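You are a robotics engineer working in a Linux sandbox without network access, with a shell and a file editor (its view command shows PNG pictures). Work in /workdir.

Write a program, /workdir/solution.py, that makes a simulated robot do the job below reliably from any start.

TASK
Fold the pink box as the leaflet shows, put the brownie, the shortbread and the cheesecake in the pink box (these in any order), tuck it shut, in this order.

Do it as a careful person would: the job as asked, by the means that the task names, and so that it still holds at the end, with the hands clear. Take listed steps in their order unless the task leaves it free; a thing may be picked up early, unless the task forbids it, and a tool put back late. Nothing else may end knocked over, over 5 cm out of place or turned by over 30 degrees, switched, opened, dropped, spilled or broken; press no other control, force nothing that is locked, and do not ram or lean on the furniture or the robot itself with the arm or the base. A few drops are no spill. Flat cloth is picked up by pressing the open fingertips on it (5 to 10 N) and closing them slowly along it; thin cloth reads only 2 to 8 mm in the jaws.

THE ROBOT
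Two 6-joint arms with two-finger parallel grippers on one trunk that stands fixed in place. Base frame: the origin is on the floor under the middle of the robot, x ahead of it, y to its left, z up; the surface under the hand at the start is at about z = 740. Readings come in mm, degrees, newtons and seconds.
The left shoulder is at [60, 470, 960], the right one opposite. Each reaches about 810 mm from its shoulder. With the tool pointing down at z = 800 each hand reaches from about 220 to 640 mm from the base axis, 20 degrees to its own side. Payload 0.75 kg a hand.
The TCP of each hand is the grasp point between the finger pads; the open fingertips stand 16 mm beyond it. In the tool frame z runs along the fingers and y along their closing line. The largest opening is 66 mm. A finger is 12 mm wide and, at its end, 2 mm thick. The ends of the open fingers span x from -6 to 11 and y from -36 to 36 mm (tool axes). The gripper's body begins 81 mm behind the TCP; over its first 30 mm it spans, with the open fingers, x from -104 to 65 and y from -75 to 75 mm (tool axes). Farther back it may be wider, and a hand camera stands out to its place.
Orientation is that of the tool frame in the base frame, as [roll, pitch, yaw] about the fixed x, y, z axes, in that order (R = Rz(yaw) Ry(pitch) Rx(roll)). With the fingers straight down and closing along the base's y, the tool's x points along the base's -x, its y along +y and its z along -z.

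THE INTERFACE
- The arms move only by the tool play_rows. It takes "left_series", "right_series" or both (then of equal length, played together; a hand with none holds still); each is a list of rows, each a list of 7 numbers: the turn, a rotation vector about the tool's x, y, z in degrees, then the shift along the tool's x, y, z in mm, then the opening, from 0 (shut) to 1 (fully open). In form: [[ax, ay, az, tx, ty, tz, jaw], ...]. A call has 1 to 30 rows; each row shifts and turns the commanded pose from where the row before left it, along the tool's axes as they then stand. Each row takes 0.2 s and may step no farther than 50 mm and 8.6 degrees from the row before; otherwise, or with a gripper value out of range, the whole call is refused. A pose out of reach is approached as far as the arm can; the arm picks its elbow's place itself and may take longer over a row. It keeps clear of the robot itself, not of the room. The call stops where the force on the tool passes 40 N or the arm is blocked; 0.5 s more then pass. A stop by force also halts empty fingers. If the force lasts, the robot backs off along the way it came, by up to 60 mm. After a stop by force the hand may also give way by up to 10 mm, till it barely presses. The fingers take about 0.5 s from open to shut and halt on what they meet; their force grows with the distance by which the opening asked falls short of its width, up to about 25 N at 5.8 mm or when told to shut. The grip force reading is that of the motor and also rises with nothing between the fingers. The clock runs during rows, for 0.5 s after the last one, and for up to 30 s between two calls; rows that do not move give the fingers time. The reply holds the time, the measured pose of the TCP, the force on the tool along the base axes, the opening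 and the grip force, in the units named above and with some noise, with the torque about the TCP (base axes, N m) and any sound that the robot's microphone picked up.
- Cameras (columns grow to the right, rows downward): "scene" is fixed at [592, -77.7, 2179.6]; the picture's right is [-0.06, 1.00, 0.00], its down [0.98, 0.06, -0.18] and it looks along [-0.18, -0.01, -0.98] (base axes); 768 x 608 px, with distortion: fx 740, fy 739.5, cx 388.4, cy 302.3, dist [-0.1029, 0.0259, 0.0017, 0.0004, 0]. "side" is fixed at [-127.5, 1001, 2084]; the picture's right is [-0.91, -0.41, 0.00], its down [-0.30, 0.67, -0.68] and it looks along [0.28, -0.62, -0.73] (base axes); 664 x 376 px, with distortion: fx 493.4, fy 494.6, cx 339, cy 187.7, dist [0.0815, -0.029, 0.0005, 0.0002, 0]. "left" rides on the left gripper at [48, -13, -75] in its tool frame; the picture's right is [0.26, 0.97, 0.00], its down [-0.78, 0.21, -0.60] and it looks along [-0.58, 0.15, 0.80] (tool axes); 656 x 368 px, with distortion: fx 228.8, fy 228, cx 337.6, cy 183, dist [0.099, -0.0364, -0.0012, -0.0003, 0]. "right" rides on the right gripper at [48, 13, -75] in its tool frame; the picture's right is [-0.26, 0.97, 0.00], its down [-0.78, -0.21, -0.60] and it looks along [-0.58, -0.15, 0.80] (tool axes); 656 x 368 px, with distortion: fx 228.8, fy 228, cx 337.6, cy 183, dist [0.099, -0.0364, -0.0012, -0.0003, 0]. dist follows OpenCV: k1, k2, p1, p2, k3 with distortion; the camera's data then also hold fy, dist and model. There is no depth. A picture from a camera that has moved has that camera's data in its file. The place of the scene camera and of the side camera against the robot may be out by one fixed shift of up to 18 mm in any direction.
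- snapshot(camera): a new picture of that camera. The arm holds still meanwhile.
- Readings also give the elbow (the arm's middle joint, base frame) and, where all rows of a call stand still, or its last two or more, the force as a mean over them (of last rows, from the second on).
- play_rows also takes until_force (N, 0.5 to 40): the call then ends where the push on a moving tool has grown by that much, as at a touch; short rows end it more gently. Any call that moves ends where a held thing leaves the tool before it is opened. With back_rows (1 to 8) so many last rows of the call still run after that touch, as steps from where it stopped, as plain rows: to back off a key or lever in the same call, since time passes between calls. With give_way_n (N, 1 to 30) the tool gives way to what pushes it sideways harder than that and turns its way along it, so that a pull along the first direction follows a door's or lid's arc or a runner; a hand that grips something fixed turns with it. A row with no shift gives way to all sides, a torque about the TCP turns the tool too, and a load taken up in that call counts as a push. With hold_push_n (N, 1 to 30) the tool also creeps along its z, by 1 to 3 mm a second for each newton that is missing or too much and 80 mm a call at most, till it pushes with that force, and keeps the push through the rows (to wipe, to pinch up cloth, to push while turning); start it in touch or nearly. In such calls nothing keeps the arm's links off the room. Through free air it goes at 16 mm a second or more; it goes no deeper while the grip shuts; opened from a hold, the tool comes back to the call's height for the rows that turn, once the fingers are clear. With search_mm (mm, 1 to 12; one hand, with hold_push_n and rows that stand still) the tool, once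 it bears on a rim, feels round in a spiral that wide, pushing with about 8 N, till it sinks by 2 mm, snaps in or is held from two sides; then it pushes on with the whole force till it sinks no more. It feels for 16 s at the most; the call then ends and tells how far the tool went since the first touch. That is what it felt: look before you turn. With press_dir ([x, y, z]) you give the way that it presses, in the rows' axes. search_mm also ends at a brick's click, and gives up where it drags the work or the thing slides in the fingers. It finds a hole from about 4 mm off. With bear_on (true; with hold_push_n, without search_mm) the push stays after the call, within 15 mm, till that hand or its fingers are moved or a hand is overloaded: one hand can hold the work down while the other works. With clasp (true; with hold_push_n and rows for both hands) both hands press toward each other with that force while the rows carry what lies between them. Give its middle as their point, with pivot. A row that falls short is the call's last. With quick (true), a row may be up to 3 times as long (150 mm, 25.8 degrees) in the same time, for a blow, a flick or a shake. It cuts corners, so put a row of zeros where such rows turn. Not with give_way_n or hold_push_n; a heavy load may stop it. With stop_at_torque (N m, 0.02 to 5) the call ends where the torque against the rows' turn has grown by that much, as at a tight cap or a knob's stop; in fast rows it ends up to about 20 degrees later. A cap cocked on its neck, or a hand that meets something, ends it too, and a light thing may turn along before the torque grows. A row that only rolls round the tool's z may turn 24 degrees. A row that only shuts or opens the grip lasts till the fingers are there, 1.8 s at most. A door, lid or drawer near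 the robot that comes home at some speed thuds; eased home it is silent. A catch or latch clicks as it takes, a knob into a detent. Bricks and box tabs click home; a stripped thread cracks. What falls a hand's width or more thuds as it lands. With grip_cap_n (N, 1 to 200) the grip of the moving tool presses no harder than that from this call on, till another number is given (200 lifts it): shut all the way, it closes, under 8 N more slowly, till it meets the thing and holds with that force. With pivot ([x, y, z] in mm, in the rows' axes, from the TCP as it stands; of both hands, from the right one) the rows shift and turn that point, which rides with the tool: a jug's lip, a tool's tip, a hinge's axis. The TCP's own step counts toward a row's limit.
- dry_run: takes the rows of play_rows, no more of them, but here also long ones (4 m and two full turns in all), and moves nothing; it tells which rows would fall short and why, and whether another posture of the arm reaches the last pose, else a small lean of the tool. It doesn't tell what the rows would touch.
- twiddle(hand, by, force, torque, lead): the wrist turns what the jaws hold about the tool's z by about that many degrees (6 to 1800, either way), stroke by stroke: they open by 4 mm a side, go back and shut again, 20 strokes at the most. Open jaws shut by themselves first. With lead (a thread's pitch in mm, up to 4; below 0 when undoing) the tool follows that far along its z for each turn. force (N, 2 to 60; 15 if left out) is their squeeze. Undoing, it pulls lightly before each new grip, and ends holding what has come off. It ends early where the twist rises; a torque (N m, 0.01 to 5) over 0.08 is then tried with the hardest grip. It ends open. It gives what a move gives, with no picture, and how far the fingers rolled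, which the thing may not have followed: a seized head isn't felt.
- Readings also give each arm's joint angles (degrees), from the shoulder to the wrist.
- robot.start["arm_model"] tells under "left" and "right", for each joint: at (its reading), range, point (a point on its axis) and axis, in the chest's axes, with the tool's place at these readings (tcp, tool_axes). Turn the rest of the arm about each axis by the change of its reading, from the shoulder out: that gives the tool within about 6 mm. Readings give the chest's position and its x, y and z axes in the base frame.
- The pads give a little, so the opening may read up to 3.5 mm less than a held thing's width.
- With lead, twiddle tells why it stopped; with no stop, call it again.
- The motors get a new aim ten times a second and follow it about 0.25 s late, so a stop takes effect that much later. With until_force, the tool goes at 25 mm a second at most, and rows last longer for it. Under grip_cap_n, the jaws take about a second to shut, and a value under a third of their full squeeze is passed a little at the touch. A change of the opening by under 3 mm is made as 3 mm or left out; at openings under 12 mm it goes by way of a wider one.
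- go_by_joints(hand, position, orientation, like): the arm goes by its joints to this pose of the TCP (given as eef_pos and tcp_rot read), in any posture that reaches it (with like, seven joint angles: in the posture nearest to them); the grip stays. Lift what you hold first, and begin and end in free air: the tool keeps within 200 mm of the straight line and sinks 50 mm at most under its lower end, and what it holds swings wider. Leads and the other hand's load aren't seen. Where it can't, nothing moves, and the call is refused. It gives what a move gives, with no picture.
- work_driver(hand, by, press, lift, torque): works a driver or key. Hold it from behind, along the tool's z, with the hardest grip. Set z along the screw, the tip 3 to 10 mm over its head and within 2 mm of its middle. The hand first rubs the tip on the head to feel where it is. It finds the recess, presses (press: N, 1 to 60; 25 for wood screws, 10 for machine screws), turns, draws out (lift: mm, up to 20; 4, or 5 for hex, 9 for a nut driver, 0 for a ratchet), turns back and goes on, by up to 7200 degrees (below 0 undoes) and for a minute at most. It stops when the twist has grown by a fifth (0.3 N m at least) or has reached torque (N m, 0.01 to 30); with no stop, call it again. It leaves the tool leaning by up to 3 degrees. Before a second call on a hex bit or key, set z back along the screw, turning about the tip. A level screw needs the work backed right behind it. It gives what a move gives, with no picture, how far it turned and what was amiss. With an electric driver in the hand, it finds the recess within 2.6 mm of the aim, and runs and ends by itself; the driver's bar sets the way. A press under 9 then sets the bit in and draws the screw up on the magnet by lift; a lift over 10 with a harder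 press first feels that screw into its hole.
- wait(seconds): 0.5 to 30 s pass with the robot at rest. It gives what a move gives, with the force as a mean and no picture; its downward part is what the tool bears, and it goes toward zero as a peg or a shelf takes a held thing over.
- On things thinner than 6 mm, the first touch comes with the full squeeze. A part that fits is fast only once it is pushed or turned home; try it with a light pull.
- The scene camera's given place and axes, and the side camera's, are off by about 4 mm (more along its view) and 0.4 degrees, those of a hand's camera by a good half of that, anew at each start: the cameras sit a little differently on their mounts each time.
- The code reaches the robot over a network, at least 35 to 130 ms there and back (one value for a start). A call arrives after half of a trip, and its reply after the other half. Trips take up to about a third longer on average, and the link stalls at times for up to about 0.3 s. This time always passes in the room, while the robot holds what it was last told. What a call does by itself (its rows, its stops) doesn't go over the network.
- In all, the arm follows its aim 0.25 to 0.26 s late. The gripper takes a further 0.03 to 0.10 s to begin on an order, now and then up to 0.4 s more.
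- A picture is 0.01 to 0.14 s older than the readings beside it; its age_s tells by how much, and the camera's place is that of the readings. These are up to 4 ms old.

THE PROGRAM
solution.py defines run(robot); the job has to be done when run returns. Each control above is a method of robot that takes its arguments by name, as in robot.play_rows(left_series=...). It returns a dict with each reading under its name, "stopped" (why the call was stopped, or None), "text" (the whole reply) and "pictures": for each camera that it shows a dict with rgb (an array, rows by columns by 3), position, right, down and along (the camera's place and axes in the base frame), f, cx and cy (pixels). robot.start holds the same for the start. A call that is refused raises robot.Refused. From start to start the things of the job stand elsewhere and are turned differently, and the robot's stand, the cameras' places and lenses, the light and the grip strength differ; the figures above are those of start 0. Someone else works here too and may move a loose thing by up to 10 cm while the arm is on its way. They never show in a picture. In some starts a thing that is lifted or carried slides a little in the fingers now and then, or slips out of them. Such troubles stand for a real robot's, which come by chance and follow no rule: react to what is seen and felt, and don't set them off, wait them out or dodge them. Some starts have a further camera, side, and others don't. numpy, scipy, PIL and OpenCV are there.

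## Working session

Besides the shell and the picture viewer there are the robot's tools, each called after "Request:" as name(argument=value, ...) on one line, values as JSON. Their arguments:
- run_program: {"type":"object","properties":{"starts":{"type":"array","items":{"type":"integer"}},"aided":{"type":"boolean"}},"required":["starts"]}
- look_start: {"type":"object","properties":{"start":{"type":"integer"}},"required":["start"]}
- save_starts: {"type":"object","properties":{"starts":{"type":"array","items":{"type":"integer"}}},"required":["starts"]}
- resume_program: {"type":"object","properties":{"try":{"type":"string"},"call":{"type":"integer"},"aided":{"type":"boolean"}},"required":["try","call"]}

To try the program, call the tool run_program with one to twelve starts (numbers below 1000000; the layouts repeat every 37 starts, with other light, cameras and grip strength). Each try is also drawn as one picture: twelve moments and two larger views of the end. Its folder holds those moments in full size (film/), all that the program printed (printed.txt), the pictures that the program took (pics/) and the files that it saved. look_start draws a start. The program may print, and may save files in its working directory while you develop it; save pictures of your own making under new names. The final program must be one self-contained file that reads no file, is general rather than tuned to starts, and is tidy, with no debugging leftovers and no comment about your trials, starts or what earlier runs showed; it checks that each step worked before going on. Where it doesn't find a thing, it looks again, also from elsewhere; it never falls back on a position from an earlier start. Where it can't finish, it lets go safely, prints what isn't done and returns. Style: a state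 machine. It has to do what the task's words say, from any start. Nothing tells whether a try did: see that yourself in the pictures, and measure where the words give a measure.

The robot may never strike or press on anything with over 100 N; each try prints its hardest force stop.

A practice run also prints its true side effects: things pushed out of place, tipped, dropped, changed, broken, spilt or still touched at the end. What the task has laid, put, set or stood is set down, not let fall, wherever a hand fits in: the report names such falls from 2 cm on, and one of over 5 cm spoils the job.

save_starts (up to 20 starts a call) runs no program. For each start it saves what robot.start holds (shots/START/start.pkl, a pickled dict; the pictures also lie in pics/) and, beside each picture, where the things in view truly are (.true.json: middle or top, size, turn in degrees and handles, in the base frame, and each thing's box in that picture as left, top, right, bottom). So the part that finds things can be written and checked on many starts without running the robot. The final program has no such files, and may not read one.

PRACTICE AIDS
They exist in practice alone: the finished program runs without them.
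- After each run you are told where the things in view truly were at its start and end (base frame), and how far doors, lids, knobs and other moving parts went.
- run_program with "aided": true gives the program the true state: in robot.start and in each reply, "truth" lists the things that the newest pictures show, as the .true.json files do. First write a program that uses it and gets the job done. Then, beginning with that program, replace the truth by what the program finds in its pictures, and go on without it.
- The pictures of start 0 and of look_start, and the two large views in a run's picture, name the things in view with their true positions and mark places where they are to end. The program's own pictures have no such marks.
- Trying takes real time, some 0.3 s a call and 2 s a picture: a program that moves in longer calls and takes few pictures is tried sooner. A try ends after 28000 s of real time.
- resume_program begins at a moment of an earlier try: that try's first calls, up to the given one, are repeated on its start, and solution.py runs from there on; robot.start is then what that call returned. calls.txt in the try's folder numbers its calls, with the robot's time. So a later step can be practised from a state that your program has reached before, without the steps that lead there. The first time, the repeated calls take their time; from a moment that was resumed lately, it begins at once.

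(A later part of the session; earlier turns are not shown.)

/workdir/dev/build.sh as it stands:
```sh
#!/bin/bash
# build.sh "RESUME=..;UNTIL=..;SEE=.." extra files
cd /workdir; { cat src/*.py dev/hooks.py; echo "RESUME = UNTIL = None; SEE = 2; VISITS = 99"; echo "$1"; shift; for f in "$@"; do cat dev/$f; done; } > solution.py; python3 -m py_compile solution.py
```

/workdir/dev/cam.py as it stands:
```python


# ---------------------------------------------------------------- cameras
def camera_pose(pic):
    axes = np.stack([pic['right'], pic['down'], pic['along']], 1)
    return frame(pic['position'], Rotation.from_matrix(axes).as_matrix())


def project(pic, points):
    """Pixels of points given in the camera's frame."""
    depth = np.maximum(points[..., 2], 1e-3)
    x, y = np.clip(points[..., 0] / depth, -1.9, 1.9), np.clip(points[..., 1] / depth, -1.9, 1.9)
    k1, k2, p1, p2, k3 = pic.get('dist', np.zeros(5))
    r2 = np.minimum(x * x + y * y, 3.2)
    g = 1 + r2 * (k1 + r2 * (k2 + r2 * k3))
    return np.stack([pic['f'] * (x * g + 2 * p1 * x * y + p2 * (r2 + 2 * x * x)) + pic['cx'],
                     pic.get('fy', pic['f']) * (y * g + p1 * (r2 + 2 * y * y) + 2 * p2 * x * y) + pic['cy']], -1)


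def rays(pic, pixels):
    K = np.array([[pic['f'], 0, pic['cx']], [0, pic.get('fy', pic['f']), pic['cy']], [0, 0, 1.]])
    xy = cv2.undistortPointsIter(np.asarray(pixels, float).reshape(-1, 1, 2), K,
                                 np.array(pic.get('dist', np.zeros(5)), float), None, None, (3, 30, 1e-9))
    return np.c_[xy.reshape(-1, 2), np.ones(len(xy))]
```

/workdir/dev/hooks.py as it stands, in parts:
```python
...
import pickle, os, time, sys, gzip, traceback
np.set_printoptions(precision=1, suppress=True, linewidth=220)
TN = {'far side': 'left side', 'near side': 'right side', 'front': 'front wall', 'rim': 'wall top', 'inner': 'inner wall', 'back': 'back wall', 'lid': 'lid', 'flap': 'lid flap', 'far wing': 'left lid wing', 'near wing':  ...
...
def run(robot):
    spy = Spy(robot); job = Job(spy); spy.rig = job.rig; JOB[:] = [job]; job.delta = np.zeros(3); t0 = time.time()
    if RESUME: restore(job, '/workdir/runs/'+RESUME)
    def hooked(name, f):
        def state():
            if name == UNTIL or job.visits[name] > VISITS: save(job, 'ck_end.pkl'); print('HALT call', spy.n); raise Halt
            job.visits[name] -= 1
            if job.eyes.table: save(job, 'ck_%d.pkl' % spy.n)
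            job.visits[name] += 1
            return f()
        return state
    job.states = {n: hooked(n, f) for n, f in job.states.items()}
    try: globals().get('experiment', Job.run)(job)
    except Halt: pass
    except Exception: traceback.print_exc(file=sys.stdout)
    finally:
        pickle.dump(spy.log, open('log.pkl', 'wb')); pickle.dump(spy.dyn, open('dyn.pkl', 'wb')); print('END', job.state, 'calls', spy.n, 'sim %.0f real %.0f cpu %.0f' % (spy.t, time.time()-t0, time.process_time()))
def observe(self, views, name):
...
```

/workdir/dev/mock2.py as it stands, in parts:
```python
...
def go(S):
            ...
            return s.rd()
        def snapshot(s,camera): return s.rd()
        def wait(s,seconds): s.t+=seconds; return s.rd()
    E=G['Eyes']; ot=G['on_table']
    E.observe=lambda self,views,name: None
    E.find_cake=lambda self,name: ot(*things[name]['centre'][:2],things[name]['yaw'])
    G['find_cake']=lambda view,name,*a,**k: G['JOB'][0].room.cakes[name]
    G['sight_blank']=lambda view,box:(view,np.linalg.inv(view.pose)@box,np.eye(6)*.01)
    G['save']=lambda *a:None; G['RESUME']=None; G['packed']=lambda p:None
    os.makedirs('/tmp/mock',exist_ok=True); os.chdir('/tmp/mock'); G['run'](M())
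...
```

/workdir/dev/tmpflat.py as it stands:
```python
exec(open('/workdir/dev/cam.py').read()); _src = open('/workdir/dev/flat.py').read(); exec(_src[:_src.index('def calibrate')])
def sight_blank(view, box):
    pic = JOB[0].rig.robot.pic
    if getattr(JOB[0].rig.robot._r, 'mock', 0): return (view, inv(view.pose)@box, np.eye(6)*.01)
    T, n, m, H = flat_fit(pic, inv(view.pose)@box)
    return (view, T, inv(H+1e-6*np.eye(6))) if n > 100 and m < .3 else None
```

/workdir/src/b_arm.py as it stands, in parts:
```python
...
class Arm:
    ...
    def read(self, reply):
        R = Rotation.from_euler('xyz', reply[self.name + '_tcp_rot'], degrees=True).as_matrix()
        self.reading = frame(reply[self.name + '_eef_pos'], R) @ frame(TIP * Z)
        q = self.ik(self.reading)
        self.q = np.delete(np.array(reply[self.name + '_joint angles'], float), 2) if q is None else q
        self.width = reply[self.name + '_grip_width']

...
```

Request:
run_program(starts=[23,1,2,5], aided=true)

```text
start 23: the program ran to its end; ended at 522 s after 248 calls; force stops 0; side effects: none; picture: runs/077_start23/film.png
truly, at the start (base frame, mm): pink box middle [396.0, -62.0, 741.0], turned 178.0 degrees; brownie middle [436.0, 206.0, 751.0], turned -148.0 degrees; pink box inside top [396.0, -64.0, 743.0], turned 178.0 degrees; shortbread middle [308.0, 267.0, 749.0], turned -5.0 degrees; cheesecake middle [529.0, 270.0, 751.0], turned 179.0 degrees; pink box right side middle [279.0, -57.0, 741.0], turned to 0.0 degrees (shut 90.0, open 0.0); pink box front wall middle [401.0, 60.0, 741.0], turned to -0.0 degrees (shut 90.0, open 0.0); pink box back wall middle [391.0, -184.0, 741.0], turned to -0.0 degrees (shut 90.0, open 0.0); pink box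 right front ear middle [284.0, 65.0, 741.0], turned to -0.0 degrees (shut 90.0, open 0.0); pink box right back ear middle [274.0, -179.0, 741.0], turned to 0.0 degrees (shut 90.0, open 0.0); pink box wall top middle [402.0, 89.0, 741.0], turned to -0.0 degrees (shut 90.0, open 0.0); pink box left side middle [513.0, -67.0, 741.0], turned to 0.0 degrees (shut 90.0, open 0.0); pink box inner wall middle [404.0, 117.0, 741.0], turned to 0.0 degrees (shut 90.0, open 0.0); pink box left front ear middle [518.0, 55.0, 741.0], turned to -0.0 degrees (shut 90.0, open 0.0); pink box left back ear middle [508.0, -189.0, 741.0], turned to 0.0 degrees (shut 90.0, open 0.0); pink box lid middle [386.0, -301.0, 741.0], turned to 0.0 degrees (shut 90.0, open 0.0)
truly, at the end (base frame, mm): pink box middle [459.0, -162.0, 742.0], turned -178.0 degrees; brownie middle [436.0, 206.0, 751.0], turned -148.0 degrees; pink box inside top [459.0, -164.0, 743.0], turned -178.0 degrees; shortbread middle [308.0, 267.0, 749.0], turned -5.0 degrees; cheesecake middle [529.0, 270.0, 751.0], turned 179.0 degrees; pink box back wall middle [462.0, -284.0, 742.0], turned to -0.0 degrees (shut 90.0, open 0.0); pink box left side middle [562.0, -159.0, 764.0], turned to 62.9 degrees (shut 90.0, open 0.0); pink box right side middle [342.0, -165.0, 742.0], turned to 0.5 degrees (shut 90.0, open 0.0); pink box left back ear middle [566.0, -281.0, 764.0], turned to -0.9 degrees (shut 90.0, open 0.0); pink box right back ear middle [345.0, -287.0, 742.0], turned to 0.3 degrees (shut 90.0, open 0.0); pink box front wall middle [456.0, -40.0, 742.0], turned to 0.1 degrees (shut 90.0, open 0.0); pink box wall top middle [455.0, -11.0, 742.0], turned to 0.1 degrees (shut 90.0, open 0.0); pink box left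 front ear middle [559.0, -37.0, 764.0], turned to -1.0 degrees (shut 90.0, open 0.0); pink box right front ear middle [339.0, -43.0, 742.0], turned to 0.7 degrees (shut 90.0, open 0.0); pink box lid middle [466.0, -401.0, 741.0], turned to 0.0 degrees (shut 90.0, open 0.0); pink box inner wall middle [454.0, 18.0, 742.0], turned to 0.0 degrees (shut 90.0, open 0.0)
truly, parts that move: pink box right side turns from 90 (shut) to 0 (open) degrees: 0 at the start, 0 to 0.5 on the way, 0.5 at the end; pink box front wall turns from 90 (shut) to 0 (open) degrees: -0 at the start, -0 to 1 on the way, 0.1 at the end; pink box back wall turns from 90 (shut) to 0 (open) degrees: -0 at the start, -0.5 to 0.6 on the way, -0 at the end; pink box right front ear turns from 90 (shut) to 0 (open) degrees: -0 at the start, -0 to 1.3 on the way, 0.7 at the end; pink box right back ear turns from 90 (shut) to 0 (open) degrees: 0 at the start, 0 to 0.3 on the way, 0.3 at the end; pink box wall top turns from 90 (shut) to 0 (open) degrees: -0 at the start, -0 to 0.1 on the way, 0.1 at the end; pink box left side turns from 90 (shut) to 0 (open) degrees: 0 at the start, 0 to 138.4 on the way, 62.9 at the end; pink box inner wall turns from 90 (shut) to 0 (open) degrees: 0 at the start, 0 to 0 on the way, 0 at the end
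Done: survey the table
  cal [5, 8] [0. 0. 0. 0. 0. 0.] [0. 0. 0. 0. 0. 0.]
  delta [ 3.8 10.4  0. ]
Done: calibrate the arms
Done: set the cakes aside
    look 39 far side [400. -52.  88.] FS=0 
  > 39 85s drag (-50, -15) -90 0 [ 370. -200.   90.] margin 69
    look 55 far side [ 388. -131.   85.] FS=0 
  > 55 115s drag (-50, -15) -90 0 [ 370. -200.   90.] margin 96
    look 71 far side [ 378. -188.   86.] FS=0 
  > 71 144s prise far side -55 1 0 margin 46
    look 90 far side [ 377. -186.   86.] FS=7 
  > 90 189s prise far side -55 1 0 margin 47
    look 109 far side [ 368. -186.   87.] FS=27 
  > 109 234s scoop 140 far side -55 1 0 margin 46
    look 125 far side [ 372. -192.   88.] FS=82 
Done: raise the far side
    look 131 near side [ 372. -192.   88.] NS=0 
  > 131 293s carry far side -65 1 0 [ 445. -150.   90.] margin 17
    look 145 near side [ 438. -156.   83.] NS=0 
  > 145 324s carry far side -65 1 0 [ 445. -150.   90.] margin 17
Trouble (raise the near side): the right hand missed the card
    look 159 near side [ 394. -155.   87.] FS=62 NS=0 
  > 159 354s drag (-50, -15) -90 0 [ 445. -150.   90.] margin 56
    look 173 near side [ 437. -148.   83.] NS=0 
  > 173 380s drag (-50, -15) -90 0 [ 445. -150.   90.] margin 56
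    look 188 near side [ 444. -146.   82.] NS=0 
  > 188 408s drag (-50, -15) -90 0 [ 445. -150.   90.] margin 56
    look 202 near side [ 446. -146.   82.] NS=0 
  > 202 434s drag (-50, -15) -90 0 [ 445. -150.   90.] margin 56
    look 217 near side [ 450. -147.   82.] NS=0 
  > 217 461s drag (-50, -15) -90 0 [ 445. -150.   90.] margin 55
    look 228 near side [ 452. -147.   82.] NS=0 
  > 228 485s drag (-50, -15) -90 0 [ 445. -150.   90.] margin 53
    look 241 near side [ 452. -148.   82.] NS=0 
  > 241 510s drag (-50, -15) -90 0 [ 445. -150.   90.] margin 53
HALT call 248
END raise the near side calls 248 sim 522 real 242 cpu 9

start 1: the program ran to its end; ended at 685 s after 307 calls; force stops 0; side effects: none; picture: runs/077_start1/film.png
truly, at the start (base frame, mm): pink box middle [332.0, -191.0, 741.0], turned -174.0 degrees; brownie middle [360.0, 90.0, 751.0], turned 157.0 degrees; pink box inside top [332.0, -193.0, 743.0], turned -174.0 degrees; shortbread middle [550.0, 43.0, 749.0], turned -67.0 degrees; cheesecake middle [395.0, 234.0, 751.0], turned 133.0 degrees; pink box left side middle [448.0, -179.0, 741.0], turned to 0.0 degrees (shut 90.0, open 0.0); pink box left back ear middle [460.0, -300.0, 741.0], turned to 0.0 degrees (shut 90.0, open 0.0); pink box back wall middle [344.0, -313.0, 741.0], turned to -0.0 degrees (shut 90.0, open 0.0); pink box left front ear middle [436.0, -57.0, 741.0], turned to -0.0 degrees (shut 90.0, open 0.0); pink box front wall middle [319.0, -69.0, 741.0], turned to -0.0 degrees (shut 90.0, open 0.0); pink box inner wall middle [313.0, -12.0, 741.0], turned to 0.0 degrees (shut 90.0, open 0.0); pink box wall top middle [316.0, -41.0, 741.0], turned to -0.0 degrees (shut 90.0, open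 0.0); pink box right side middle [215.0, -203.0, 741.0], turned to 0.0 degrees (shut 90.0, open 0.0); pink box right back ear middle [228.0, -324.0, 741.0], turned to 0.0 degrees (shut 90.0, open 0.0); pink box right front ear middle [203.0, -81.0, 741.0], turned to -0.0 degrees (shut 90.0, open 0.0); pink box left lid wing middle [463.0, -422.0, 741.0], turned to 0.0 degrees (shut 90.0, open 0.0)
truly, at the end (base frame, mm): pink box middle [484.0, -152.0, 741.0], turned -176.0 degrees; brownie middle [522.0, 214.0, 751.0], turned 180.0 degrees; pink box inside top [484.0, -153.0, 743.0], turned -176.0 degrees; shortbread middle [532.0, 308.0, 749.0], turned -45.0 degrees; cheesecake middle [395.0, 234.0, 751.0], turned 133.0 degrees; pink box right side middle [367.0, -160.0, 742.0], turned to 0.0 degrees (shut 90.0, open 0.0); pink box right back ear middle [376.0, -282.0, 742.0], turned to 1.3 degrees (shut 90.0, open 0.0); pink box right front ear middle [358.0, -38.0, 742.0], turned to 0.8 degrees (shut 90.0, open 0.0); pink box back wall middle [493.0, -274.0, 741.0], turned to 0.0 degrees (shut 90.0, open 0.0); pink box front wall middle [475.0, -30.0, 742.0], turned to 0.3 degrees (shut 90.0, open 0.0); pink box right lid wing middle [395.0, -401.0, 742.0], turned to 0.5 degrees (shut 90.0, open 0.0); pink box wall top middle [473.0, -1.0, 742.0], turned to -0.1 degrees (shut 90.0, open 0.0); pink box left side middle [587.0, -144.0, 764.0], turned to 62.2 degrees (shut 90.0, open 0.0); pink box inner wall middle [471.0, 28.0, 742.0], turned to -0.0 degrees (shut 90.0, open 0.0); pink box lid middle [501.0, -390.0, 741.0], turned to -0.0 degrees (shut 90.0, open 0.0); pink box left back ear middle [596.0, -265.0, 764.0], turned to -0.8 degrees (shut 90.0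, open 0.0)
truly, parts that move: pink box left side turns from 90 (shut) to 0 (open) degrees: 0 at the start, 0 to 138.1 on the way, 62.2 at the end; pink box left back ear turns from 90 (shut) to 0 (open) degrees: 0 at the start, -5.4 to 0.1 on the way, -0.8 at the end; pink box back wall turns from 90 (shut) to 0 (open) degrees: -0 at the start, -0.2 to 0.2 on the way, 0 at the end; pink box left front ear turns from 90 (shut) to 0 (open) degrees: -0 at the start, -5.3 to 0.1 on the way, -0.8 at the end; pink box front wall turns from 90 (shut) to 0 (open) degrees: -0 at the start, -0 to 0.9 on the way, 0.3 at the end; pink box inner wall turns from 90 (shut) to 0 (open) degrees: 0 at the start, 0 to 0 on the way, -0 at the end; pink box wall top turns from 90 (shut) to 0 (open) degrees: -0 at the start, -0.1 to -0 on the way, -0.1 at the end; pink box right side turns from 90 (shut) to 0 (open) degrees: 0 at the start, -0.1 to 0.9 on the way, 0 at the end
Done: survey the table
  cal [7, 5] [0. 0. 0. 0. 0. 0.] [0. 0. 0. 0. 0. 0.]
  delta [2.2 0.9 0. ]
Done: calibrate the arms
    cake brownie [360.0, 90.0, 751.0] 0 err [-6.2 -5.9  1. ]
  > 41 93s move_cake left brownie 66.0 [520. 210.  91.] margin 50
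   grip brownie 45.1
   still brownie 45.1
    cake brownie [522.0, 214.0, 751.0] 0 err [ -4.2 -11.9   0. ]
    cake shortbread [550.0, 43.0, 749.0] 0 err [-1.2 -2.9  1. ]
  > 61 133s move_cake left shortbread 56.0 [540. 310. 137.] margin 26
   grip shortbread 35.1
   still shortbread 35.1
    cake shortbread [532.0, 308.0, 749.0] 0 err [ -0.2 -11.9  -1. ]
Done: set the cakes aside
    look 83 far side [ 334. -190.   96.] FS=0 
  > 83 179s drag (-50, -15) -90 0 [ 370. -200.   90.] margin 89
    look 97 far side [ 358. -197.   93.] FS=0 
  > 97 206s prise far side -55 1 0 margin 33
    look 113 far side [ 346. -196.   94.] FS=10 
  > 113 249s prise far side -55 1 0 margin 31
    look 132 far side [ 326. -198.   96.] FS=29 
  > 132 295s drag (-50, -15) -90 0 [ 370. -200.   90.] margin 85
    look 148 far side [ 360. -201.   92.] FS=28 
  > 148 325s scoop 140 far side -55 1 0 margin 24
    look 165 far side [ 360. -204.   93.] FS=82 
Done: raise the far side
    look 170 near side [ 360. -204.   93.] NS=1 
  > 170 380s carry far side -40 1 0 [ 445. -150.   90.] margin 21
    look 185 near side [ 439. -155.   85.] NS=1 
  > 185 408s prise near side -55 -1 0 margin 42
    look 202 near side [ 452. -158.   83.] NS=0 
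  > 202 451s carry far side -40 1 0 [ 445. -150.   90.] margin 19
Trouble (raise the near side): the right hand missed the card
    look 217 near side [ 408. -162.   88.] FS=61 NS=0 
  > 217 483s drag (-50, -15) -90 0 [ 445. -150.   90.] margin 82
    look 231 near side [ 437. -152.   86.] NS=0 
  > 231 510s prise near side -55 -1 0 margin 42
    look 249 near side [ 453. -154.   84.] NS=0 
  > 249 554s prise near side -55 -1 0 margin 56
    look 266 near side [ 471. -154.   83.] NS=0 
  > 266 597s drag (-50, -15) -90 0 [ 445. -150.   90.] margin 76
    look 279 near side [ 461. -153.   84.] NS=0 
  > 279 623s drag (-50, -15) -90 0 [ 445. -150.   90.] margin 79
    look 294 near side [ 455. -152.   84.] NS=0 
  > 294 651s prise near side -55 -1 0 margin 55
HALT call 307
END raise the near side calls 307 sim 685 real 315 cpu 11

start 2: the program ran to its end; ended at 407 s after 212 calls; force stops 0; side effects: none; picture: runs/077_start2/film.png
truly, at the start (base frame, mm): pink box middle [441.0, -74.0, 741.0], turned 172.0 degrees; brownie middle [627.0, 112.0, 751.0], turned -22.0 degrees; pink box inside top [441.0, -75.0, 743.0], turned 172.0 degrees; shortbread middle [422.0, 255.0, 749.0], turned 97.0 degrees; cheesecake middle [333.0, 180.0, 751.0], turned 30.0 degrees; pink box right side middle [325.0, -57.0, 741.0], turned to 0.0 degrees (shut 90.0, open 0.0); pink box right front ear middle [342.0, 64.0, 741.0], turned to -0.0 degrees (shut 90.0, open 0.0); pink box right back ear middle [308.0, -178.0, 741.0], turned to 0.0 degrees (shut 90.0, open 0.0); pink box inner wall middle [466.0, 104.0, 741.0], turned to 0.0 degrees (shut 90.0, open 0.0); pink box wall top middle [462.0, 76.0, 741.0], turned to -0.0 degrees (shut 90.0, open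 0.0); pink box front wall middle [458.0, 47.0, 741.0], turned to -0.0 degrees (shut 90.0, open 0.0); pink box back wall middle [424.0, -195.0, 741.0], turned to -0.0 degrees (shut 90.0, open 0.0); pink box right lid wing middle [301.0, -299.0, 741.0], turned to 0.0 degrees (shut 90.0, open 0.0); pink box left side middle [557.0, -90.0, 741.0], turned to 0.0 degrees (shut 90.0, open 0.0); pink box left front ear middle [574.0, 31.0, 741.0], turned to -0.0 degrees (shut 90.0, open 0.0); pink box lid middle [408.0, -311.0, 741.0], turned to 0.0 degrees (shut 90.0, open 0.0)
truly, at the end (base frame, mm): pink box middle [366.0, -200.0, 741.0], turned 171.0 degrees; brownie middle [548.0, 210.0, 751.0], turned -20.0 degrees; pink box inside top [366.0, -202.0, 743.0], turned 171.0 degrees; shortbread middle [422.0, 255.0, 749.0], turned 97.0 degrees; cheesecake middle [338.0, 322.0, 751.0], turned 49.0 degrees; pink box back wall middle [347.0, -321.0, 742.0], turned to 0.0 degrees (shut 90.0, open 0.0); pink box left side middle [482.0, -219.0, 742.0], turned to 0.2 degrees (shut 90.0, open 0.0); pink box left back ear middle [462.0, -339.0, 742.0], turned to 0.2 degrees (shut 90.0, open 0.0); pink box right side middle [250.0, -181.0, 742.0], turned to 0.2 degrees (shut 90.0, open 0.0); pink box right back ear middle [231.0, -301.0, 742.0], turned to 0.2 degrees (shut 90.0, open 0.0); pink box front wall middle [386.0, -79.0, 742.0], turned to 0.0 degrees (shut 90.0, open 0.0); pink box left front ear middle [501.0, -98.0, 742.0], turned to -0.0 degrees (shut 90.0, open 0.0); pink box lid middle [328.0, -436.0, 742.0], turned to -0.0 degrees (shut 90.0, open 0.0); pink box wall top middle [390.0, -51.0, 742.0], turned to 0.0 degrees (shut 90.0, open 0.0); pink box left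 lid wing middle [433.0, -457.0, 742.0], turned to 0.1 degrees (shut 90.0, open 0.0); pink box right front ear middle [270.0, -60.0, 742.0], turned to -0.0 degrees (shut 90.0, open 0.0)
truly, parts that move: pink box right side turns from 90 (shut) to 0 (open) degrees: 0 at the start, 0 to 0.2 on the way, 0.2 at the end; pink box right front ear turns from 90 (shut) to 0 (open) degrees: -0 at the start, -0 to -0 on the way, -0 at the end; pink box right back ear turns from 90 (shut) to 0 (open) degrees: 0 at the start, 0 to 0.2 on the way, 0.2 at the end; pink box inner wall turns from 90 (shut) to 0 (open) degrees: 0 at the start, 0 to 0 on the way, 0 at the end; pink box wall top turns from 90 (shut) to 0 (open) degrees: -0 at the start, -0 to -0 on the way, 0 at the end; pink box front wall turns from 90 (shut) to 0 (open) degrees: -0 at the start, -0 to -0 on the way, 0 at the end; pink box back wall turns from 90 (shut) to 0 (open) degrees: -0 at the start, -0 to 0.1 on the way, 0 at the end; pink box right lid wing turns from 90 (shut) to 0 (open) degrees: 0 at the start, 0 to 0 on the way, 0 at the end
Done: survey the table
  cal [7, 8] [0. 0. 0. 0. 0. 0.] [0. 0. 0. 0. 0. 0.]
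  delta [ 8.7 -4.5  0. ]
Done: calibrate the arms
    cake cheesecake [333.0, 180.0, 751.0] 0 err [-4.7 18.5 -2. ]
  > 43 89s move_cake left cheesecake 58.0 [340. 330.  46.] margin 51
   grip cheesecake 37.1
   still cheesecake 37.1
    cake cheesecake [338.0, 322.0, 751.0] 0 err [-10.7  24.5  -3. ]
    cake brownie [627.0, 112.0, 751.0] 0 err [-13.7  14.5  -4. ]
  > 64 126s move_cake left brownie 66.0 [540. 210.  67.] margin 23
   grip brownie 43.8
   still brownie 43.8
    cake brownie [548.0, 210.0, 751.0] 0 err [-12.7  18.5  -2. ]
Done: set the cakes aside
    look 88 far side [450. -78.  82.] FS=0 
  > 88 173s drag (-50, -15) -90 0 [ 370. -200.   90.] margin 61
    look 103 far side [ 408. -155.   81.] FS=0 
  > 103 202s drag (-50, -15) -90 0 [ 370. -200.   90.] margin 96
    look 119 far side [ 391. -183.   82.] FS=0 
  > 119 231s drag (-50, -15) -90 0 [ 370. -200.   90.] margin 96
    look 132 far side [ 379. -196.   83.] FS=0 
  > 132 257s drag (-50, -15) -90 0 [ 370. -200.   90.] margin 96
    look 144 far side [ 379. -196.   83.] FS=0 
  > 144 281s drag (-50, -15) -90 0 [ 370. -200.   90.] margin 96
    look 160 far side [ 378. -198.   83.] FS=0 
  > 160 310s drag (-50, -15) -90 0 [ 370. -200.   90.] margin 96
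    look 176 far side [ 378. -198.   83.] FS=0 
  > 176 338s drag (-50, -15) -90 0 [ 370. -200.   90.] margin 96
    look 189 far side [ 378. -198.   83.] FS=0 
  > 189 364s drag (-50, -15) -90 0 [ 370. -200.   90.] margin 96
    look 203 far side [ 378. -198.   83.] FS=0 
  > 203 390s drag (-50, -15) -90 0 [ 370. -200.   90.] margin 96
HALT call 212
END raise the far side calls 212 sim 407 real 189 cpu 8

start 5: the program ran to its end; ended at 684 s after 300 calls; force stops 0; side effects: none; picture: runs/077_start5/film.png
truly, at the start (base frame, mm): pink box middle [378.0, -94.0, 741.0], turned -175.0 degrees; brownie middle [416.0, 212.0, 751.0], turned -138.0 degrees; pink box inside top [378.0, -96.0, 743.0], turned -175.0 degrees; shortbread middle [358.0, 323.0, 749.0], turned 161.0 degrees; cheesecake middle [648.0, 286.0, 751.0], turned -109.0 degrees; pink box front wall middle [368.0, 28.0, 741.0], turned to -0.0 degrees (shut 90.0, open 0.0); pink box right side middle [262.0, -104.0, 741.0], turned to 0.0 degrees (shut 90.0, open 0.0); pink box wall top middle [365.0, 56.0, 741.0], turned to -0.0 degrees (shut 90.0, open 0.0); pink box right front ear middle [251.0, 18.0, 741.0], turned to -0.0 degrees (shut 90.0, open 0.0); pink box inner wall middle [363.0, 85.0, 741.0], turned to 0.0 degrees (shut 90.0, open 0.0); pink box left side middle [495.0, -84.0, 741.0], turned to 0.0 degrees (shut 90.0, open 0.0); pink box left front ear middle [484.0, 38.0, 741.0], turned to -0.0 degrees (shut 90.0, open 0.0); pink box back wall middle [389.0, -216.0, 741.0], turned to -0.0 degrees (shut 90.0, open 0.0); pink box right back ear middle [272.0, -226.0, 741.0], turned to 0.0 degrees (shut 90.0, open 0.0); pink box left back ear middle [506.0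, -205.0, 741.0], turned to 0.0 degrees (shut 90.0, open 0.0); pink box lid middle [399.0, -333.0, 741.0], turned to 0.0 degrees (shut 90.0, open 0.0)
truly, at the end (base frame, mm): pink box middle [476.0, -138.0, 742.0], turned -176.0 degrees; brownie middle [416.0, 212.0, 751.0], turned -138.0 degrees; pink box inside top [476.0, -139.0, 743.0], turned -176.0 degrees; shortbread middle [358.0, 323.0, 749.0], turned 161.0 degrees; cheesecake middle [541.0, 291.0, 751.0], turned -115.0 degrees; pink box right side middle [359.0, -147.0, 742.0], turned to -0.2 degrees (shut 90.0, open 0.0); pink box right back ear middle [369.0, -268.0, 742.0], turned to 1.1 degrees (shut 90.0, open 0.0); pink box back wall middle [486.0, -260.0, 742.0], turned to 0.0 degrees (shut 90.0, open 0.0); pink box right front ear middle [350.0, -25.0, 742.0], turned to 0.7 degrees (shut 90.0, open 0.0); pink box front wall middle [467.0, -16.0, 742.0], turned to 0.5 degrees (shut 90.0, open 0.0); pink box right lid wing middle [388.0, -388.0, 742.0], turned to 0.3 degrees (shut 90.0, open 0.0); pink box left side middle [571.0, -130.0, 767.0], turned to 81.0 degrees (shut 90.0, open 0.0); pink box left back ear middle [581.0, -252.0, 767.0], turned to -1.0 degrees (shut 90.0, open 0.0); pink box wall top middle [465.0, 13.0, 742.0], turned to -0.0 degrees (shut 90.0, open 0.0); pink box lid middle [494.0, -376.0, 742.0], turned to -0.0 degrees (shut 90.0, open 0.0); pink box inner wall middle [463.0, 41.0, 742.0], turned to -0.0 degrees (shut 90.0, open 0.0)
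truly, parts that move: pink box front wall turns from 90 (shut) to 0 (open) degrees: -0 at the start, -0.3 to 0.6 on the way, 0.5 at the end; pink box right side turns from 90 (shut) to 0 (open) degrees: 0 at the start, -0.4 to 4 on the way, -0.2 at the end; pink box wall top turns from 90 (shut) to 0 (open) degrees: -0 at the start, -0.1 to -0 on the way, -0 at the end; pink box right front ear turns from 90 (shut) to 0 (open) degrees: -0 at the start, -0 to 0.9 on the way, 0.7 at the end; pink box inner wall turns from 90 (shut) to 0 (open) degrees: 0 at the start, 0 to 0.1 on the way, -0 at the end; pink box left side turns from 90 (shut) to 0 (open) degrees: 0 at the start, 0 to 138.9 on the way, 81 at the end; pink box left front ear turns from 90 (shut) to 0 (open) degrees: -0 at the start, -6.4 to -0 on the way, -0.6 at the end; pink box back wall turns from 90 (shut) to 0 (open) degrees: -0 at the start, -0.2 to 0.2 on the way, 0 at the end
Done: survey the table
  cal [5, 8] [0. 0. 0. 0. 0. 0.] [0. 0. 0. 0. 0. 0.]
  delta [ -2.2 -10.    0. ]
Done: calibrate the arms
    cake cheesecake [648.0, 286.0, 751.0] 0 err [ 3.2 10.  -5. ]
  > 37 79s move_cake left cheesecake 66.0 [540. 290.  63.] margin 15
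   grip cheesecake 39.4
   still cheesecake 37.2
    cake cheesecake [541.0, 291.0, 751.0] 0 err [ 4.2 11.  -1. ]
Done: set the cakes aside
    look 60 far side [ 376. -104.   95.] FS=0 
  > 60 128s drag (-50, -15) -90 0 [ 370. -200.   90.] margin 91
    look 75 far side [ 371. -153.   93.] FS=0 
  > 75 156s drag (-50, -15) -90 0 [ 370. -200.   90.] margin 96
    look 91 far side [ 370. -188.   93.] FS=0 
  > 91 185s prise far side -55 1 0 margin 37
    look 108 far side [ 359. -189.   94.] FS=6 
  > 108 228s prise far side -55 1 0 margin 35
    look 125 far side [ 348. -190.   94.] FS=27 
  > 125 271s scoop 140 far side -55 1 0 margin 24
    look 143 far side [ 354. -205.   97.] FS=82 
Done: raise the far side
    look 148 near side [ 354. -205.   97.] NS=0 
  > 148 327s carry far side -40 1 0 [ 445. -150.   90.] margin 24
    look 162 near side [ 432. -158.   87.] NS=0 
  > 162 353s prise near side -55 -1 0 margin 38
    look 182 near side [ 435. -158.   86.] NS=0 
  > 182 397s prise near side -55 -1 0 margin 41
    look 198 near side [ 438. -152.   87.] NS=-0 
  > 198 438s prise near side -55 -1 0 margin 44
    look 216 near side [ 443. -150.   86.] NS=-0 
  > 216 481s prise near side -55 -1 0 margin 48
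    look 232 near side [ 449. -150.   86.] NS=-0 
  > 232 522s prise near side -55 -1 0 margin 54
    look 250 near side [ 455. -149.   85.] NS=-0 
  > 250 564s prise near side -55 -1 0 margin 54
    look 267 near side [ 461. -149.   85.] NS=-0 
  > 267 607s prise near side -55 -1 0 margin 52
    look 287 near side [ 464. -148.   85.] NS=-0 
  > 287 652s prise near side -55 -1 0 margin 50
HALT call 300
END raise the near side calls 300 sim 684 real 313 cpu 10
```

```bash
cd /workdir; sed -i "s/if getattr(JOB\[0\].rig.robot._r, 'mock', 0):/if type(JOB[0].rig.robot._r).__name__ == 'M':/" dev/tmpflat.py
python3 - <<'EOF'
s=open('dev/hooks.py').read()
s=s.replace("np.set_printoptions(","""_print = print; LINES = []
def print(*a, file=None, **k):
    import io; b = io.StringIO(); _print(*a, file=b, **k); LINES.append(b.getvalue())
    if MOCK or LINES[-1].startswith(('END', 'Not done', 'HALT')): _print(LINES[-1], end='')
    else: open('dbg.txt', 'a').write(LINES[-1])
MOCK = False
np.set_printoptions(""",1)
s=s.replace("print('END', job.state,","print('END', job.state, 'troubles', sum(l.startswith('Trouble') for l in LINES), 'visits', *job.visits.values(),")
open('dev/hooks.py','w').write(s)
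s=open('dev/mock2.py').read()
s=s.replace("G['save']=","G['MOCK']=True; G['save']=")
open('dev/mock2.py','w').write(s)
EOF
dev/build.sh "SEE=0;VISITS=7;UNTIL='turn in the far back ear'" tmpflat.py
```

```text
(no output)
```

Request:
run_program(starts=[1,2,5], aided=true)

```text
start 1: the program ran to its end; ended at 592 s after 272 calls; force stops 0; side effects: none; picture: runs/078_start1/film.png
truly, at the start (base frame, mm): pink box middle [332.0, -191.0, 741.0], turned -174.0 degrees; brownie middle [360.0, 90.0, 751.0], turned 157.0 degrees; pink box inside top [332.0, -193.0, 743.0], turned -174.0 degrees; shortbread middle [550.0, 43.0, 749.0], turned -67.0 degrees; cheesecake middle [395.0, 234.0, 751.0], turned 133.0 degrees; pink box left side middle [448.0, -179.0, 741.0], turned to 0.0 degrees (shut 90.0, open 0.0); pink box left back ear middle [460.0, -300.0, 741.0], turned to 0.0 degrees (shut 90.0, open 0.0); pink box back wall middle [344.0, -313.0, 741.0], turned to -0.0 degrees (shut 90.0, open 0.0); pink box left front ear middle [436.0, -57.0, 741.0], turned to -0.0 degrees (shut 90.0, open 0.0); pink box front wall middle [319.0, -69.0, 741.0], turned to -0.0 degrees (shut 90.0, open 0.0); pink box inner wall middle [313.0, -12.0, 741.0], turned to 0.0 degrees (shut 90.0, open 0.0); pink box wall top middle [316.0, -41.0, 741.0], turned to -0.0 degrees (shut 90.0, open 0.0); pink box right side middle [215.0, -203.0, 741.0], turned to 0.0 degrees (shut 90.0, open 0.0); pink box right back ear middle [228.0, -324.0, 741.0], turned to 0.0 degrees (shut 90.0, open 0.0); pink box right front ear middle [203.0, -81.0, 741.0], turned to -0.0 degrees (shut 90.0, open 0.0); pink box left lid wing middle [463.0, -422.0, 741.0],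 turned to 0.0 degrees (shut 90.0, open 0.0)
truly, at the end (base frame, mm): pink box middle [444.0, -134.0, 742.0], turned 179.0 degrees; brownie middle [516.0, 211.0, 751.0], turned 179.0 degrees; pink box inside top [444.0, -136.0, 743.0], turned 179.0 degrees; shortbread middle [537.0, 308.0, 749.0], turned -45.0 degrees; cheesecake middle [395.0, 234.0, 751.0], turned 133.0 degrees; pink box left side middle [539.0, -136.0, 767.0], turned to 81.4 degrees (shut 90.0, open 0.0); pink box left back ear middle [538.0, -257.0, 767.0], turned to -0.8 degrees (shut 90.0, open 0.0); pink box back wall middle [442.0, -256.0, 742.0], turned to -0.2 degrees (shut 90.0, open 0.0); box leaflet middle [728.0, -190.0, 873.0], turned -84.0 degrees; pink box left front ear middle [541.0, -13.0, 767.0], turned to -0.8 degrees (shut 90.0, open 0.0); pink box left lid wing middle [548.0, -378.0, 742.0], turned to 0.1 degrees (shut 90.0, open 0.0); pink box front wall middle [446.0, -12.0, 742.0], turned to 0.1 degrees (shut 90.0, open 0.0); pink box lid middle [441.0, -373.0, 741.0], turned to 0.2 degrees (shut 90.0, open 0.0); pink box right side middle [327.0, -133.0, 742.0], turned to 0.3 degrees (shut 90.0, open 0.0); pink box right back ear middle [325.0, -254.0, 742.0], turned to 0.5 degrees (shut 90.0, open 0.0); pink box wall top middle [446.0, 17.0, 742.0], turned to 0.0 degrees (shut 90.0, open 0.0)
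truly, parts that move: pink box left side turns from 90 (shut) to 0 (open) degrees: 0 at the start, 0 to 138.2 on the way, 81.4 at the end; pink box left back ear turns from 90 (shut) to 0 (open) degrees: 0 at the start, -5.5 to 0.1 on the way, -0.8 at the end; pink box back wall turns from 90 (shut) to 0 (open) degrees: -0 at the start, -0.8 to 0.1 on the way, -0.2 at the end; pink box left front ear turns from 90 (shut) to 0 (open) degrees: -0 at the start, -5.4 to 0.1 on the way, -0.8 at the end; pink box front wall turns from 90 (shut) to 0 (open) degrees: -0 at the start, -0 to 0.9 on the way, 0.1 at the end; pink box inner wall turns from 90 (shut) to 0 (open) degrees: 0 at the start, 0 to 0 on the way, 0 at the end; pink box wall top turns from 90 (shut) to 0 (open) degrees: -0 at the start, -0 to -0 on the way, 0 at the end; pink box right side turns from 90 (shut) to 0 (open) degrees: 0 at the start, 0 to 0.3 on the way, 0.3 at the end
HALT call 272
END raise the near side troubles 0 visits 1 1 3 6 8 calls 272 sim 592 real 256 cpu 10

start 2: the program ran to its end; ended at 562 s after 271 calls; force stops 0; side effects: none; picture: runs/078_start2/film.png
truly, at the start (base frame, mm): pink box middle [441.0, -74.0, 741.0], turned 172.0 degrees; brownie middle [627.0, 112.0, 751.0], turned -22.0 degrees; pink box inside top [441.0, -75.0, 743.0], turned 172.0 degrees; shortbread middle [422.0, 255.0, 749.0], turned 97.0 degrees; cheesecake middle [333.0, 180.0, 751.0], turned 30.0 degrees; pink box right side middle [325.0, -57.0, 741.0], turned to 0.0 degrees (shut 90.0, open 0.0); pink box right front ear middle [342.0, 64.0, 741.0], turned to -0.0 degrees (shut 90.0, open 0.0); pink box right back ear middle [308.0, -178.0, 741.0], turned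 to 0.0 degrees (shut 90.0, open 0.0); pink box inner wall middle [466.0, 104.0, 741.0], turned to 0.0 degrees (shut 90.0, open 0.0); pink box wall top middle [462.0, 76.0, 741.0], turned to -0.0 degrees (shut 90.0, open 0.0); pink box front wall middle [458.0, 47.0, 741.0], turned to -0.0 degrees (shut 90.0, open 0.0); pink box back wall middle [424.0, -195.0, 741.0], turned to -0.0 degrees (shut 90.0, open 0.0); pink box right lid wing middle [301.0, -299.0, 741.0], turned to 0.0 degrees (shut 90.0, open 0.0); pink box left side middle [557.0, -90.0, 741.0], turned to 0.0 degrees (shut 90.0, open 0.0); pink box left front ear middle [574.0, 31.0, 741.0], turned to -0.0 degrees (shut 90.0, open 0.0); pink box lid middle [408.0, -311.0, 741.0], turned to 0.0 degrees (shut 90.0, open 0.0)
truly, at the end (base frame, mm): pink box middle [455.0, -150.0, 741.0], turned 175.0 degrees; brownie middle [531.0, 209.0, 751.0], turned -20.0 degrees; pink box inside top [455.0, -152.0, 743.0], turned 175.0 degrees; shortbread middle [422.0, 255.0, 749.0], turned 97.0 degrees; cheesecake middle [333.0, 329.0, 751.0], turned 48.0 degrees; pink box back wall middle [445.0, -272.0, 742.0], turned to 0.0 degrees (shut 90.0, open 0.0); pink box left side middle [558.0, -159.0, 765.0], turned to 63.8 degrees (shut 90.0, open 0.0); pink box left back ear middle [548.0, -280.0, 764.0], turned to -0.9 degrees (shut 90.0, open 0.0); pink box right side middle [338.0, -141.0, 742.0], turned to 0.3 degrees (shut 90.0, open 0.0); pink box right back ear middle [329.0, -262.0, 742.0], turned to 0.7 degrees (shut 90.0, open 0.0); pink box front wall middle [465.0, -29.0, 742.0], turned to 0.1 degrees (shut 90.0, open 0.0); pink box lid middle [436.0, -389.0, 742.0], turned to -0.0 degrees (shut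 90.0, open 0.0); pink box left front ear middle [568.0, -37.0, 764.0], turned to -0.9 degrees (shut 90.0, open 0.0); pink box wall top middle [467.0, 0.0, 742.0], turned to -0.0 degrees (shut 90.0, open 0.0); pink box right front ear middle [348.0, -19.0, 742.0], turned to 0.7 degrees (shut 90.0, open 0.0); pink box right lid wing middle [329.0, -384.0, 742.0], turned to 0.1 degrees (shut 90.0, open 0.0)
truly, parts that move: pink box right side turns from 90 (shut) to 0 (open) degrees: 0 at the start, 0 to 0.3 on the way, 0.3 at the end; pink box right front ear turns from 90 (shut) to 0 (open) degrees: -0 at the start, -0 to 0.9 on the way, 0.7 at the end; pink box right back ear turns from 90 (shut) to 0 (open) degrees: 0 at the start, 0 to 0.8 on the way, 0.7 at the end; pink box inner wall turns from 90 (shut) to 0 (open) degrees: 0 at the start, 0 to 0 on the way, 0 at the end; pink box wall top turns from 90 (shut) to 0 (open) degrees: -0 at the start, -0 to -0 on the way, -0 at the end; pink box front wall turns from 90 (shut) to 0 (open) degrees: -0 at the start, -0 to 0.9 on the way, 0.1 at the end; pink box back wall turns from 90 (shut) to 0 (open) degrees: -0 at the start, -0.2 to 0.2 on the way, 0 at the end; pink box right lid wing turns from 90 (shut) to 0 (open) degrees: 0 at the start, 0 to 0.1 on the way, 0.1 at the end
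HALT call 271
END raise the near side troubles 1 visits 1 1 3 6 8 calls 271 sim 562 real 258 cpu 9

start 5: the program ran to its end; ended at 578 s after 263 calls; force stops 0; side effects: none; picture: runs/078_start5/film.png
truly, at the start (base frame, mm): pink box middle [378.0, -94.0, 741.0], turned -175.0 degrees; brownie middle [416.0, 212.0, 751.0], turned -138.0 degrees; pink box inside top [378.0, -96.0, 743.0], turned -175.0 degrees; shortbread middle [358.0, 323.0, 749.0], turned 161.0 degrees; cheesecake middle [648.0, 286.0, 751.0], turned -109.0 degrees; pink box front wall middle [368.0, 28.0, 741.0], turned to -0.0 degrees (shut 90.0, open 0.0); pink box right side middle [262.0, -104.0, 741.0], turned to 0.0 degrees (shut 90.0, open 0.0); pink box wall top middle [365.0, 56.0, 741.0], turned to -0.0 degrees (shut 90.0, open 0.0); pink box right front ear middle [251.0, 18.0, 741.0], turned to -0.0 degrees (shut 90.0, open 0.0); pink box inner wall middle [363.0, 85.0, 741.0], turned to 0.0 degrees (shut 90.0, open 0.0); pink box left side middle [495.0, -84.0, 741.0], turned to 0.0 degrees (shut 90.0, open 0.0); pink box left front ear middle [484.0, 38.0, 741.0], turned to -0.0 degrees (shut 90.0, open 0.0); pink box back wall middle [389.0, -216.0, 741.0], turned to -0.0 degrees (shut 90.0, open 0.0); pink box right back ear middle [272.0, -226.0, 741.0], turned to 0.0 degrees (shut 90.0, open 0.0); pink box left back ear middle [506.0, -205.0, 741.0], turned to 0.0 degrees (shut 90.0, open 0.0); pink box lid middle [399.0, -333.0, 741.0], turned to 0.0 degrees (shut 90.0, open 0.0)
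truly, at the end (base frame, mm): pink box middle [450.0, -138.0, 742.0], turned 180.0 degrees; brownie middle [416.0, 212.0, 751.0], turned -138.0 degrees; pink box inside top [450.0, -140.0, 743.0], turned 180.0 degrees; shortbread middle [358.0, 323.0, 749.0], turned 161.0 degrees; cheesecake middle [542.0, 290.0, 751.0], turned -111.0 degrees; pink box right side middle [333.0, -138.0, 742.0], turned to 0.2 degrees (shut 90.0, open 0.0); pink box right back ear middle [333.0, -260.0, 742.0], turned to 1.0 degrees (shut 90.0, open 0.0); pink box back wall middle [450.0, -261.0, 742.0], turned to -0.0 degrees (shut 90.0, open 0.0); pink box right front ear middle [334.0, -15.0, 742.0], turned to 0.7 degrees (shut 90.0, open 0.0); pink box front wall middle [451.0, -16.0, 742.0], turned to 0.3 degrees (shut 90.0, open 0.0); pink box right lid wing middle [342.0, -381.0, 742.0], turned to 0.4 degrees (shut 90.0, open 0.0); pink box left side middle [546.0, -139.0, 767.0], turned to 79.9 degrees (shut 90.0, open 0.0); pink box left back ear middle [546.0, -261.0, 767.0], turned to -0.9 degrees (shut 90.0, open 0.0); pink box wall top middle [451.0, 13.0, 742.0], turned to 0.1 degrees (shut 90.0, open 0.0); pink box lid middle [449.0, -378.0, 741.0], turned to 0.0 degrees (shut 90.0, open 0.0); pink box inner wall middle [451.0, 41.0, 742.0], turned to -0.1 degrees (shut 90.0, open 0.0)
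truly, parts that move: pink box front wall turns from 90 (shut) to 0 (open) degrees: -0 at the start, -0.2 to 0.9 on the way, 0.3 at the end; pink box right side turns from 90 (shut) to 0 (open) degrees: 0 at the start, -0.3 to 4.1 on the way, 0.2 at the end; pink box wall top turns from 90 (shut) to 0 (open) degrees: -0 at the start, -0 to 0.3 on the way, 0.1 at the end; pink box right front ear turns from 90 (shut) to 0 (open) degrees: -0 at the start, -0 to 1.2 on the way, 0.7 at the end; pink box inner wall turns from 90 (shut) to 0 (open) degrees: 0 at the start, -0.1 to 0 on the way, -0.1 at the end; pink box left side turns from 90 (shut) to 0 (open) degrees: 0 at the start, 0 to 137.9 on the way, 79.9 at the end; pink box left front ear turns from 90 (shut) to 0 (open) degrees: -0 at the start, -4.9 to -0 on the way, -1 at the end; pink box back wall turns from 90 (shut) to 0 (open) degrees: -0 at the start, -0.8 to 0.3 on the way, -0 at the end
HALT call 263
END raise the near side troubles 0 visits 1 1 2 6 8 calls 263 sim 578 real 256 cpu 9
```

```bash
cd /workdir; tail -n 50 runs/078_*/dbg.txt
```

```text
==> runs/078_start1/dbg.txt <==
Done: survey the table
  cal [7, 5] [ 0.6  0.  -0.5 -2.5  0.8  1.4] [ 1.1  0.2 -0.1 -0.8 -2.  -1.2]
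  delta [2.6 3.9 0. ]
Done: calibrate the arms
    cake brownie [360.0, 90.0, 751.0] 0 err [-3.6 -1.9  1. ]
  > 42 95s move_cake left brownie 66.0 [520. 210.  90.] margin 51
   grip brownie 44.8
   still brownie 45.1
    cake brownie [516.0, 211.0, 751.0] 0 err [-2.6 -2.9  3. ]
    cake shortbread [550.0, 43.0, 749.0] 0 err [-0.6 -1.9  1. ]
  > 61 134s move_cake left shortbread 56.0 [540. 310. 136.] margin 28
   grip shortbread 35.1
   still shortbread 35.1
    cake shortbread [537.0, 308.0, 749.0] 0 err [-2.6 -2.9  1. ]
Done: set the cakes aside
    look 83 far side [ 334. -187.   96.] FS=0 
  > 83 180s drag (-50, -15) -90 0 [ 370. -200.   90.] margin 96
    look 96 far side [ 353. -193.   94.] FS=0 
  > 96 206s prise far side -55 1 0 margin 38
    look 115 far side [ 338. -195.   94.] FS=7 
  > 115 253s prise far side -55 1 0 margin 37
    look 133 far side [ 326. -197.   95.] FS=28 
  > 133 299s drag (-50, -15) -90 0 [ 370. -200.   90.] margin 91
    look 149 far side [ 361. -198.   91.] FS=28 
  > 149 328s scoop 140 far side -55 1 0 margin 36
    look 166 far side [ 364. -201.   91.] FS=82 
Done: raise the far side
    look 171 near side [ 364. -201.   91.] NS=0 
  > 171 384s carry far side -40 1 0 [ 445. -150.   90.] margin 21
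    look 186 near side [ 438. -155.   84.] NS=0 
  > 186 412s carry far side -40 1 0 [ 445. -150.   90.] margin 21
    look 202 near side [ 440. -140.   83.] NS=0 
  > 202 445s carry far side -40 1 0 [ 445. -150.   90.] margin 21
    look 215 near side [ 439. -136.   84.] NS=0 
  > 215 475s carry far side -40 1 0 [ 445. -150.   90.] margin 19
    look 231 near side [ 438. -136.   84.] NS=0 
  > 231 508s carry far side -40 1 0 [ 445. -150.   90.] margin 20
    look 246 near side [ 439. -136.   84.] NS=0 
  > 246 539s carry far side -40 1 0 [ 445. -150.   90.] margin 18
    look 262 near side [ 439. -136.   84.] NS=0 
  > 262 572s carry far side -40 1 0 [ 445. -150.   90.] margin 18

==> runs/078_start2/dbg.txt <==
Done: survey the table
  cal [7, 8] [-1.2 -0.3  0.5  3.  -2.3 -0.2] [-0.9 -0.1  0.   2.3 -2.3  0.1]
  delta [8.6 1.7 0. ]
Done: calibrate the arms
    cake cheesecake [333.0, 180.0, 751.0] 0 err [-0.6 -0.7  0. ]
  > 42 89s move_cake left cheesecake 58.0 [340. 330.  49.] margin 48
   grip cheesecake 35.8
   still cheesecake 35.8
    cake cheesecake [333.0, 329.0, 751.0] 0 err [-1.6 -0.7  0. ]
    cake brownie [627.0, 112.0, 751.0] 0 err [-0.6  0.3  0. ]
  > 60 124s move_cake left brownie 66.0 [540. 210.  71.] margin 11
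   grip brownie 43.5
   still brownie 43.2
    cake brownie [531.0, 209.0, 751.0] 0 err [-1.6 -1.7  2. ]
Done: set the cakes aside
    look 85 far side [450. -72.  82.] FS=0 
  > 85 171s drag (-50, -15) -90 0 [ 370. -200.   90.] margin 59
    look 100 far side [ 404. -150.   82.] FS=0 
  > 100 200s drag (-50, -15) -90 0 [ 370. -200.   90.] margin 99
    look 116 far side [ 385. -181.   84.] FS=0 
  > 116 229s prise far side -55 1 0 margin 59
    look 135 far side [ 375. -180.   85.] FS=6 
  > 135 274s prise far side -55 1 0 margin 57
    look 154 far side [ 366. -179.   86.] FS=27 
  > 154 319s scoop 140 far side -55 1 0 margin 55
    look 171 far side [ 371. -188.   87.] FS=82 
Done: raise the far side
    look 177 near side [ 371. -188.   87.] NS=0 
  > 177 379s carry far side -40 1 0 [ 445. -150.   90.] margin 20
    look 193 near side [ 438. -155.   82.] NS=0 
  > 193 412s carry far side -40 1 0 [ 445. -150.   90.] margin 16
Trouble (raise the near side): the right hand missed the card
    look 208 near side [ 407. -142.   82.] FS=63 NS=0 
  > 208 442s drag (-50, -15) -90 0 [ 445. -150.   90.] margin 82
    look 222 near side [ 439. -145.   80.] NS=0 
  > 222 469s drag (-50, -15) -90 0 [ 445. -150.   90.] margin 82
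    look 237 near side [ 449. -145.   79.] NS=0 
  > 237 497s drag (-50, -15) -90 0 [ 445. -150.   90.] margin 82
    look 251 near side [ 455. -147.   79.] NS=0 
  > 251 524s drag (-50, -15) -90 0 [ 445. -150.   90.] margin 82
    look 263 near side [ 457. -148.   79.] NS=0 
  > 263 549s drag (-50, -15) -90 0 [ 445. -150.   90.] margin 81

==> runs/078_start5/dbg.txt <==
Done: survey the table
  cal [4, 8] [-0.4 -0.3  0.1  1.2  0.2  1.6] [-0.2 -0.  -0.1  0.8  0.4 -2.1]
  delta [-1.2  0.   0. ]
Done: calibrate the arms
    cake cheesecake [648.0, 286.0, 751.0] 0 err [ 1.2 -0.   1. ]
  > 38 81s move_cake left cheesecake 66.0 [540. 290.  69.] margin 16
   grip cheesecake 39.4
   still cheesecake 36.7
    cake cheesecake [542.0, 290.0, 751.0] 0 err [-0.8 -0.   1. ]
Done: set the cakes aside
    look 62 far side [377. -94.  95.] FS=0 
  > 62 130s drag (-50, -15) -90 0 [ 370. -200.   90.] margin 88
    look 78 far side [ 372. -165.   93.] FS=0 
  > 78 159s drag (-50, -15) -90 0 [ 370. -200.   90.] margin 95
    look 90 far side [ 370. -186.   92.] FS=0 
  > 90 183s prise far side -55 1 0 margin 37
    look 109 far side [ 365. -185.   93.] FS=8 
  > 109 228s prise far side -55 1 0 margin 37
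    look 125 far side [ 355. -185.   94.] FS=23 
  > 125 270s scoop 140 far side -55 1 0 margin 31
    look 143 far side [ 362. -197.   94.] FS=82 
Done: raise the far side
    look 148 near side [ 362. -197.   94.] NS=1 
  > 148 326s carry far side -40 1 0 [ 445. -150.   90.] margin 20
    look 162 near side [ 436. -154.   86.] NS=1 
  > 162 352s prise near side -55 -1 0 margin 40
    look 182 near side [ 448. -155.   84.] NS=-0 
  > 182 396s prise near side -55 -1 0 margin 51
    look 200 near side [ 454. -158.   84.] NS=-0 
  > 200 440s carry far side -40 1 0 [ 445. -150.   90.] margin 16
    look 216 near side [ 438. -140.   85.] NS=-0 
  > 216 472s prise near side -55 -1 0 margin 42
    look 235 near side [ 449. -142.   84.] NS=-0 
  > 235 515s carry far side -65 1 0 [ 445. -150.   90.] margin 28
    look 249 near side [ 440. -141.   85.] NS=-0 
  > 249 545s prise near side -55 -1 0 margin 44
```

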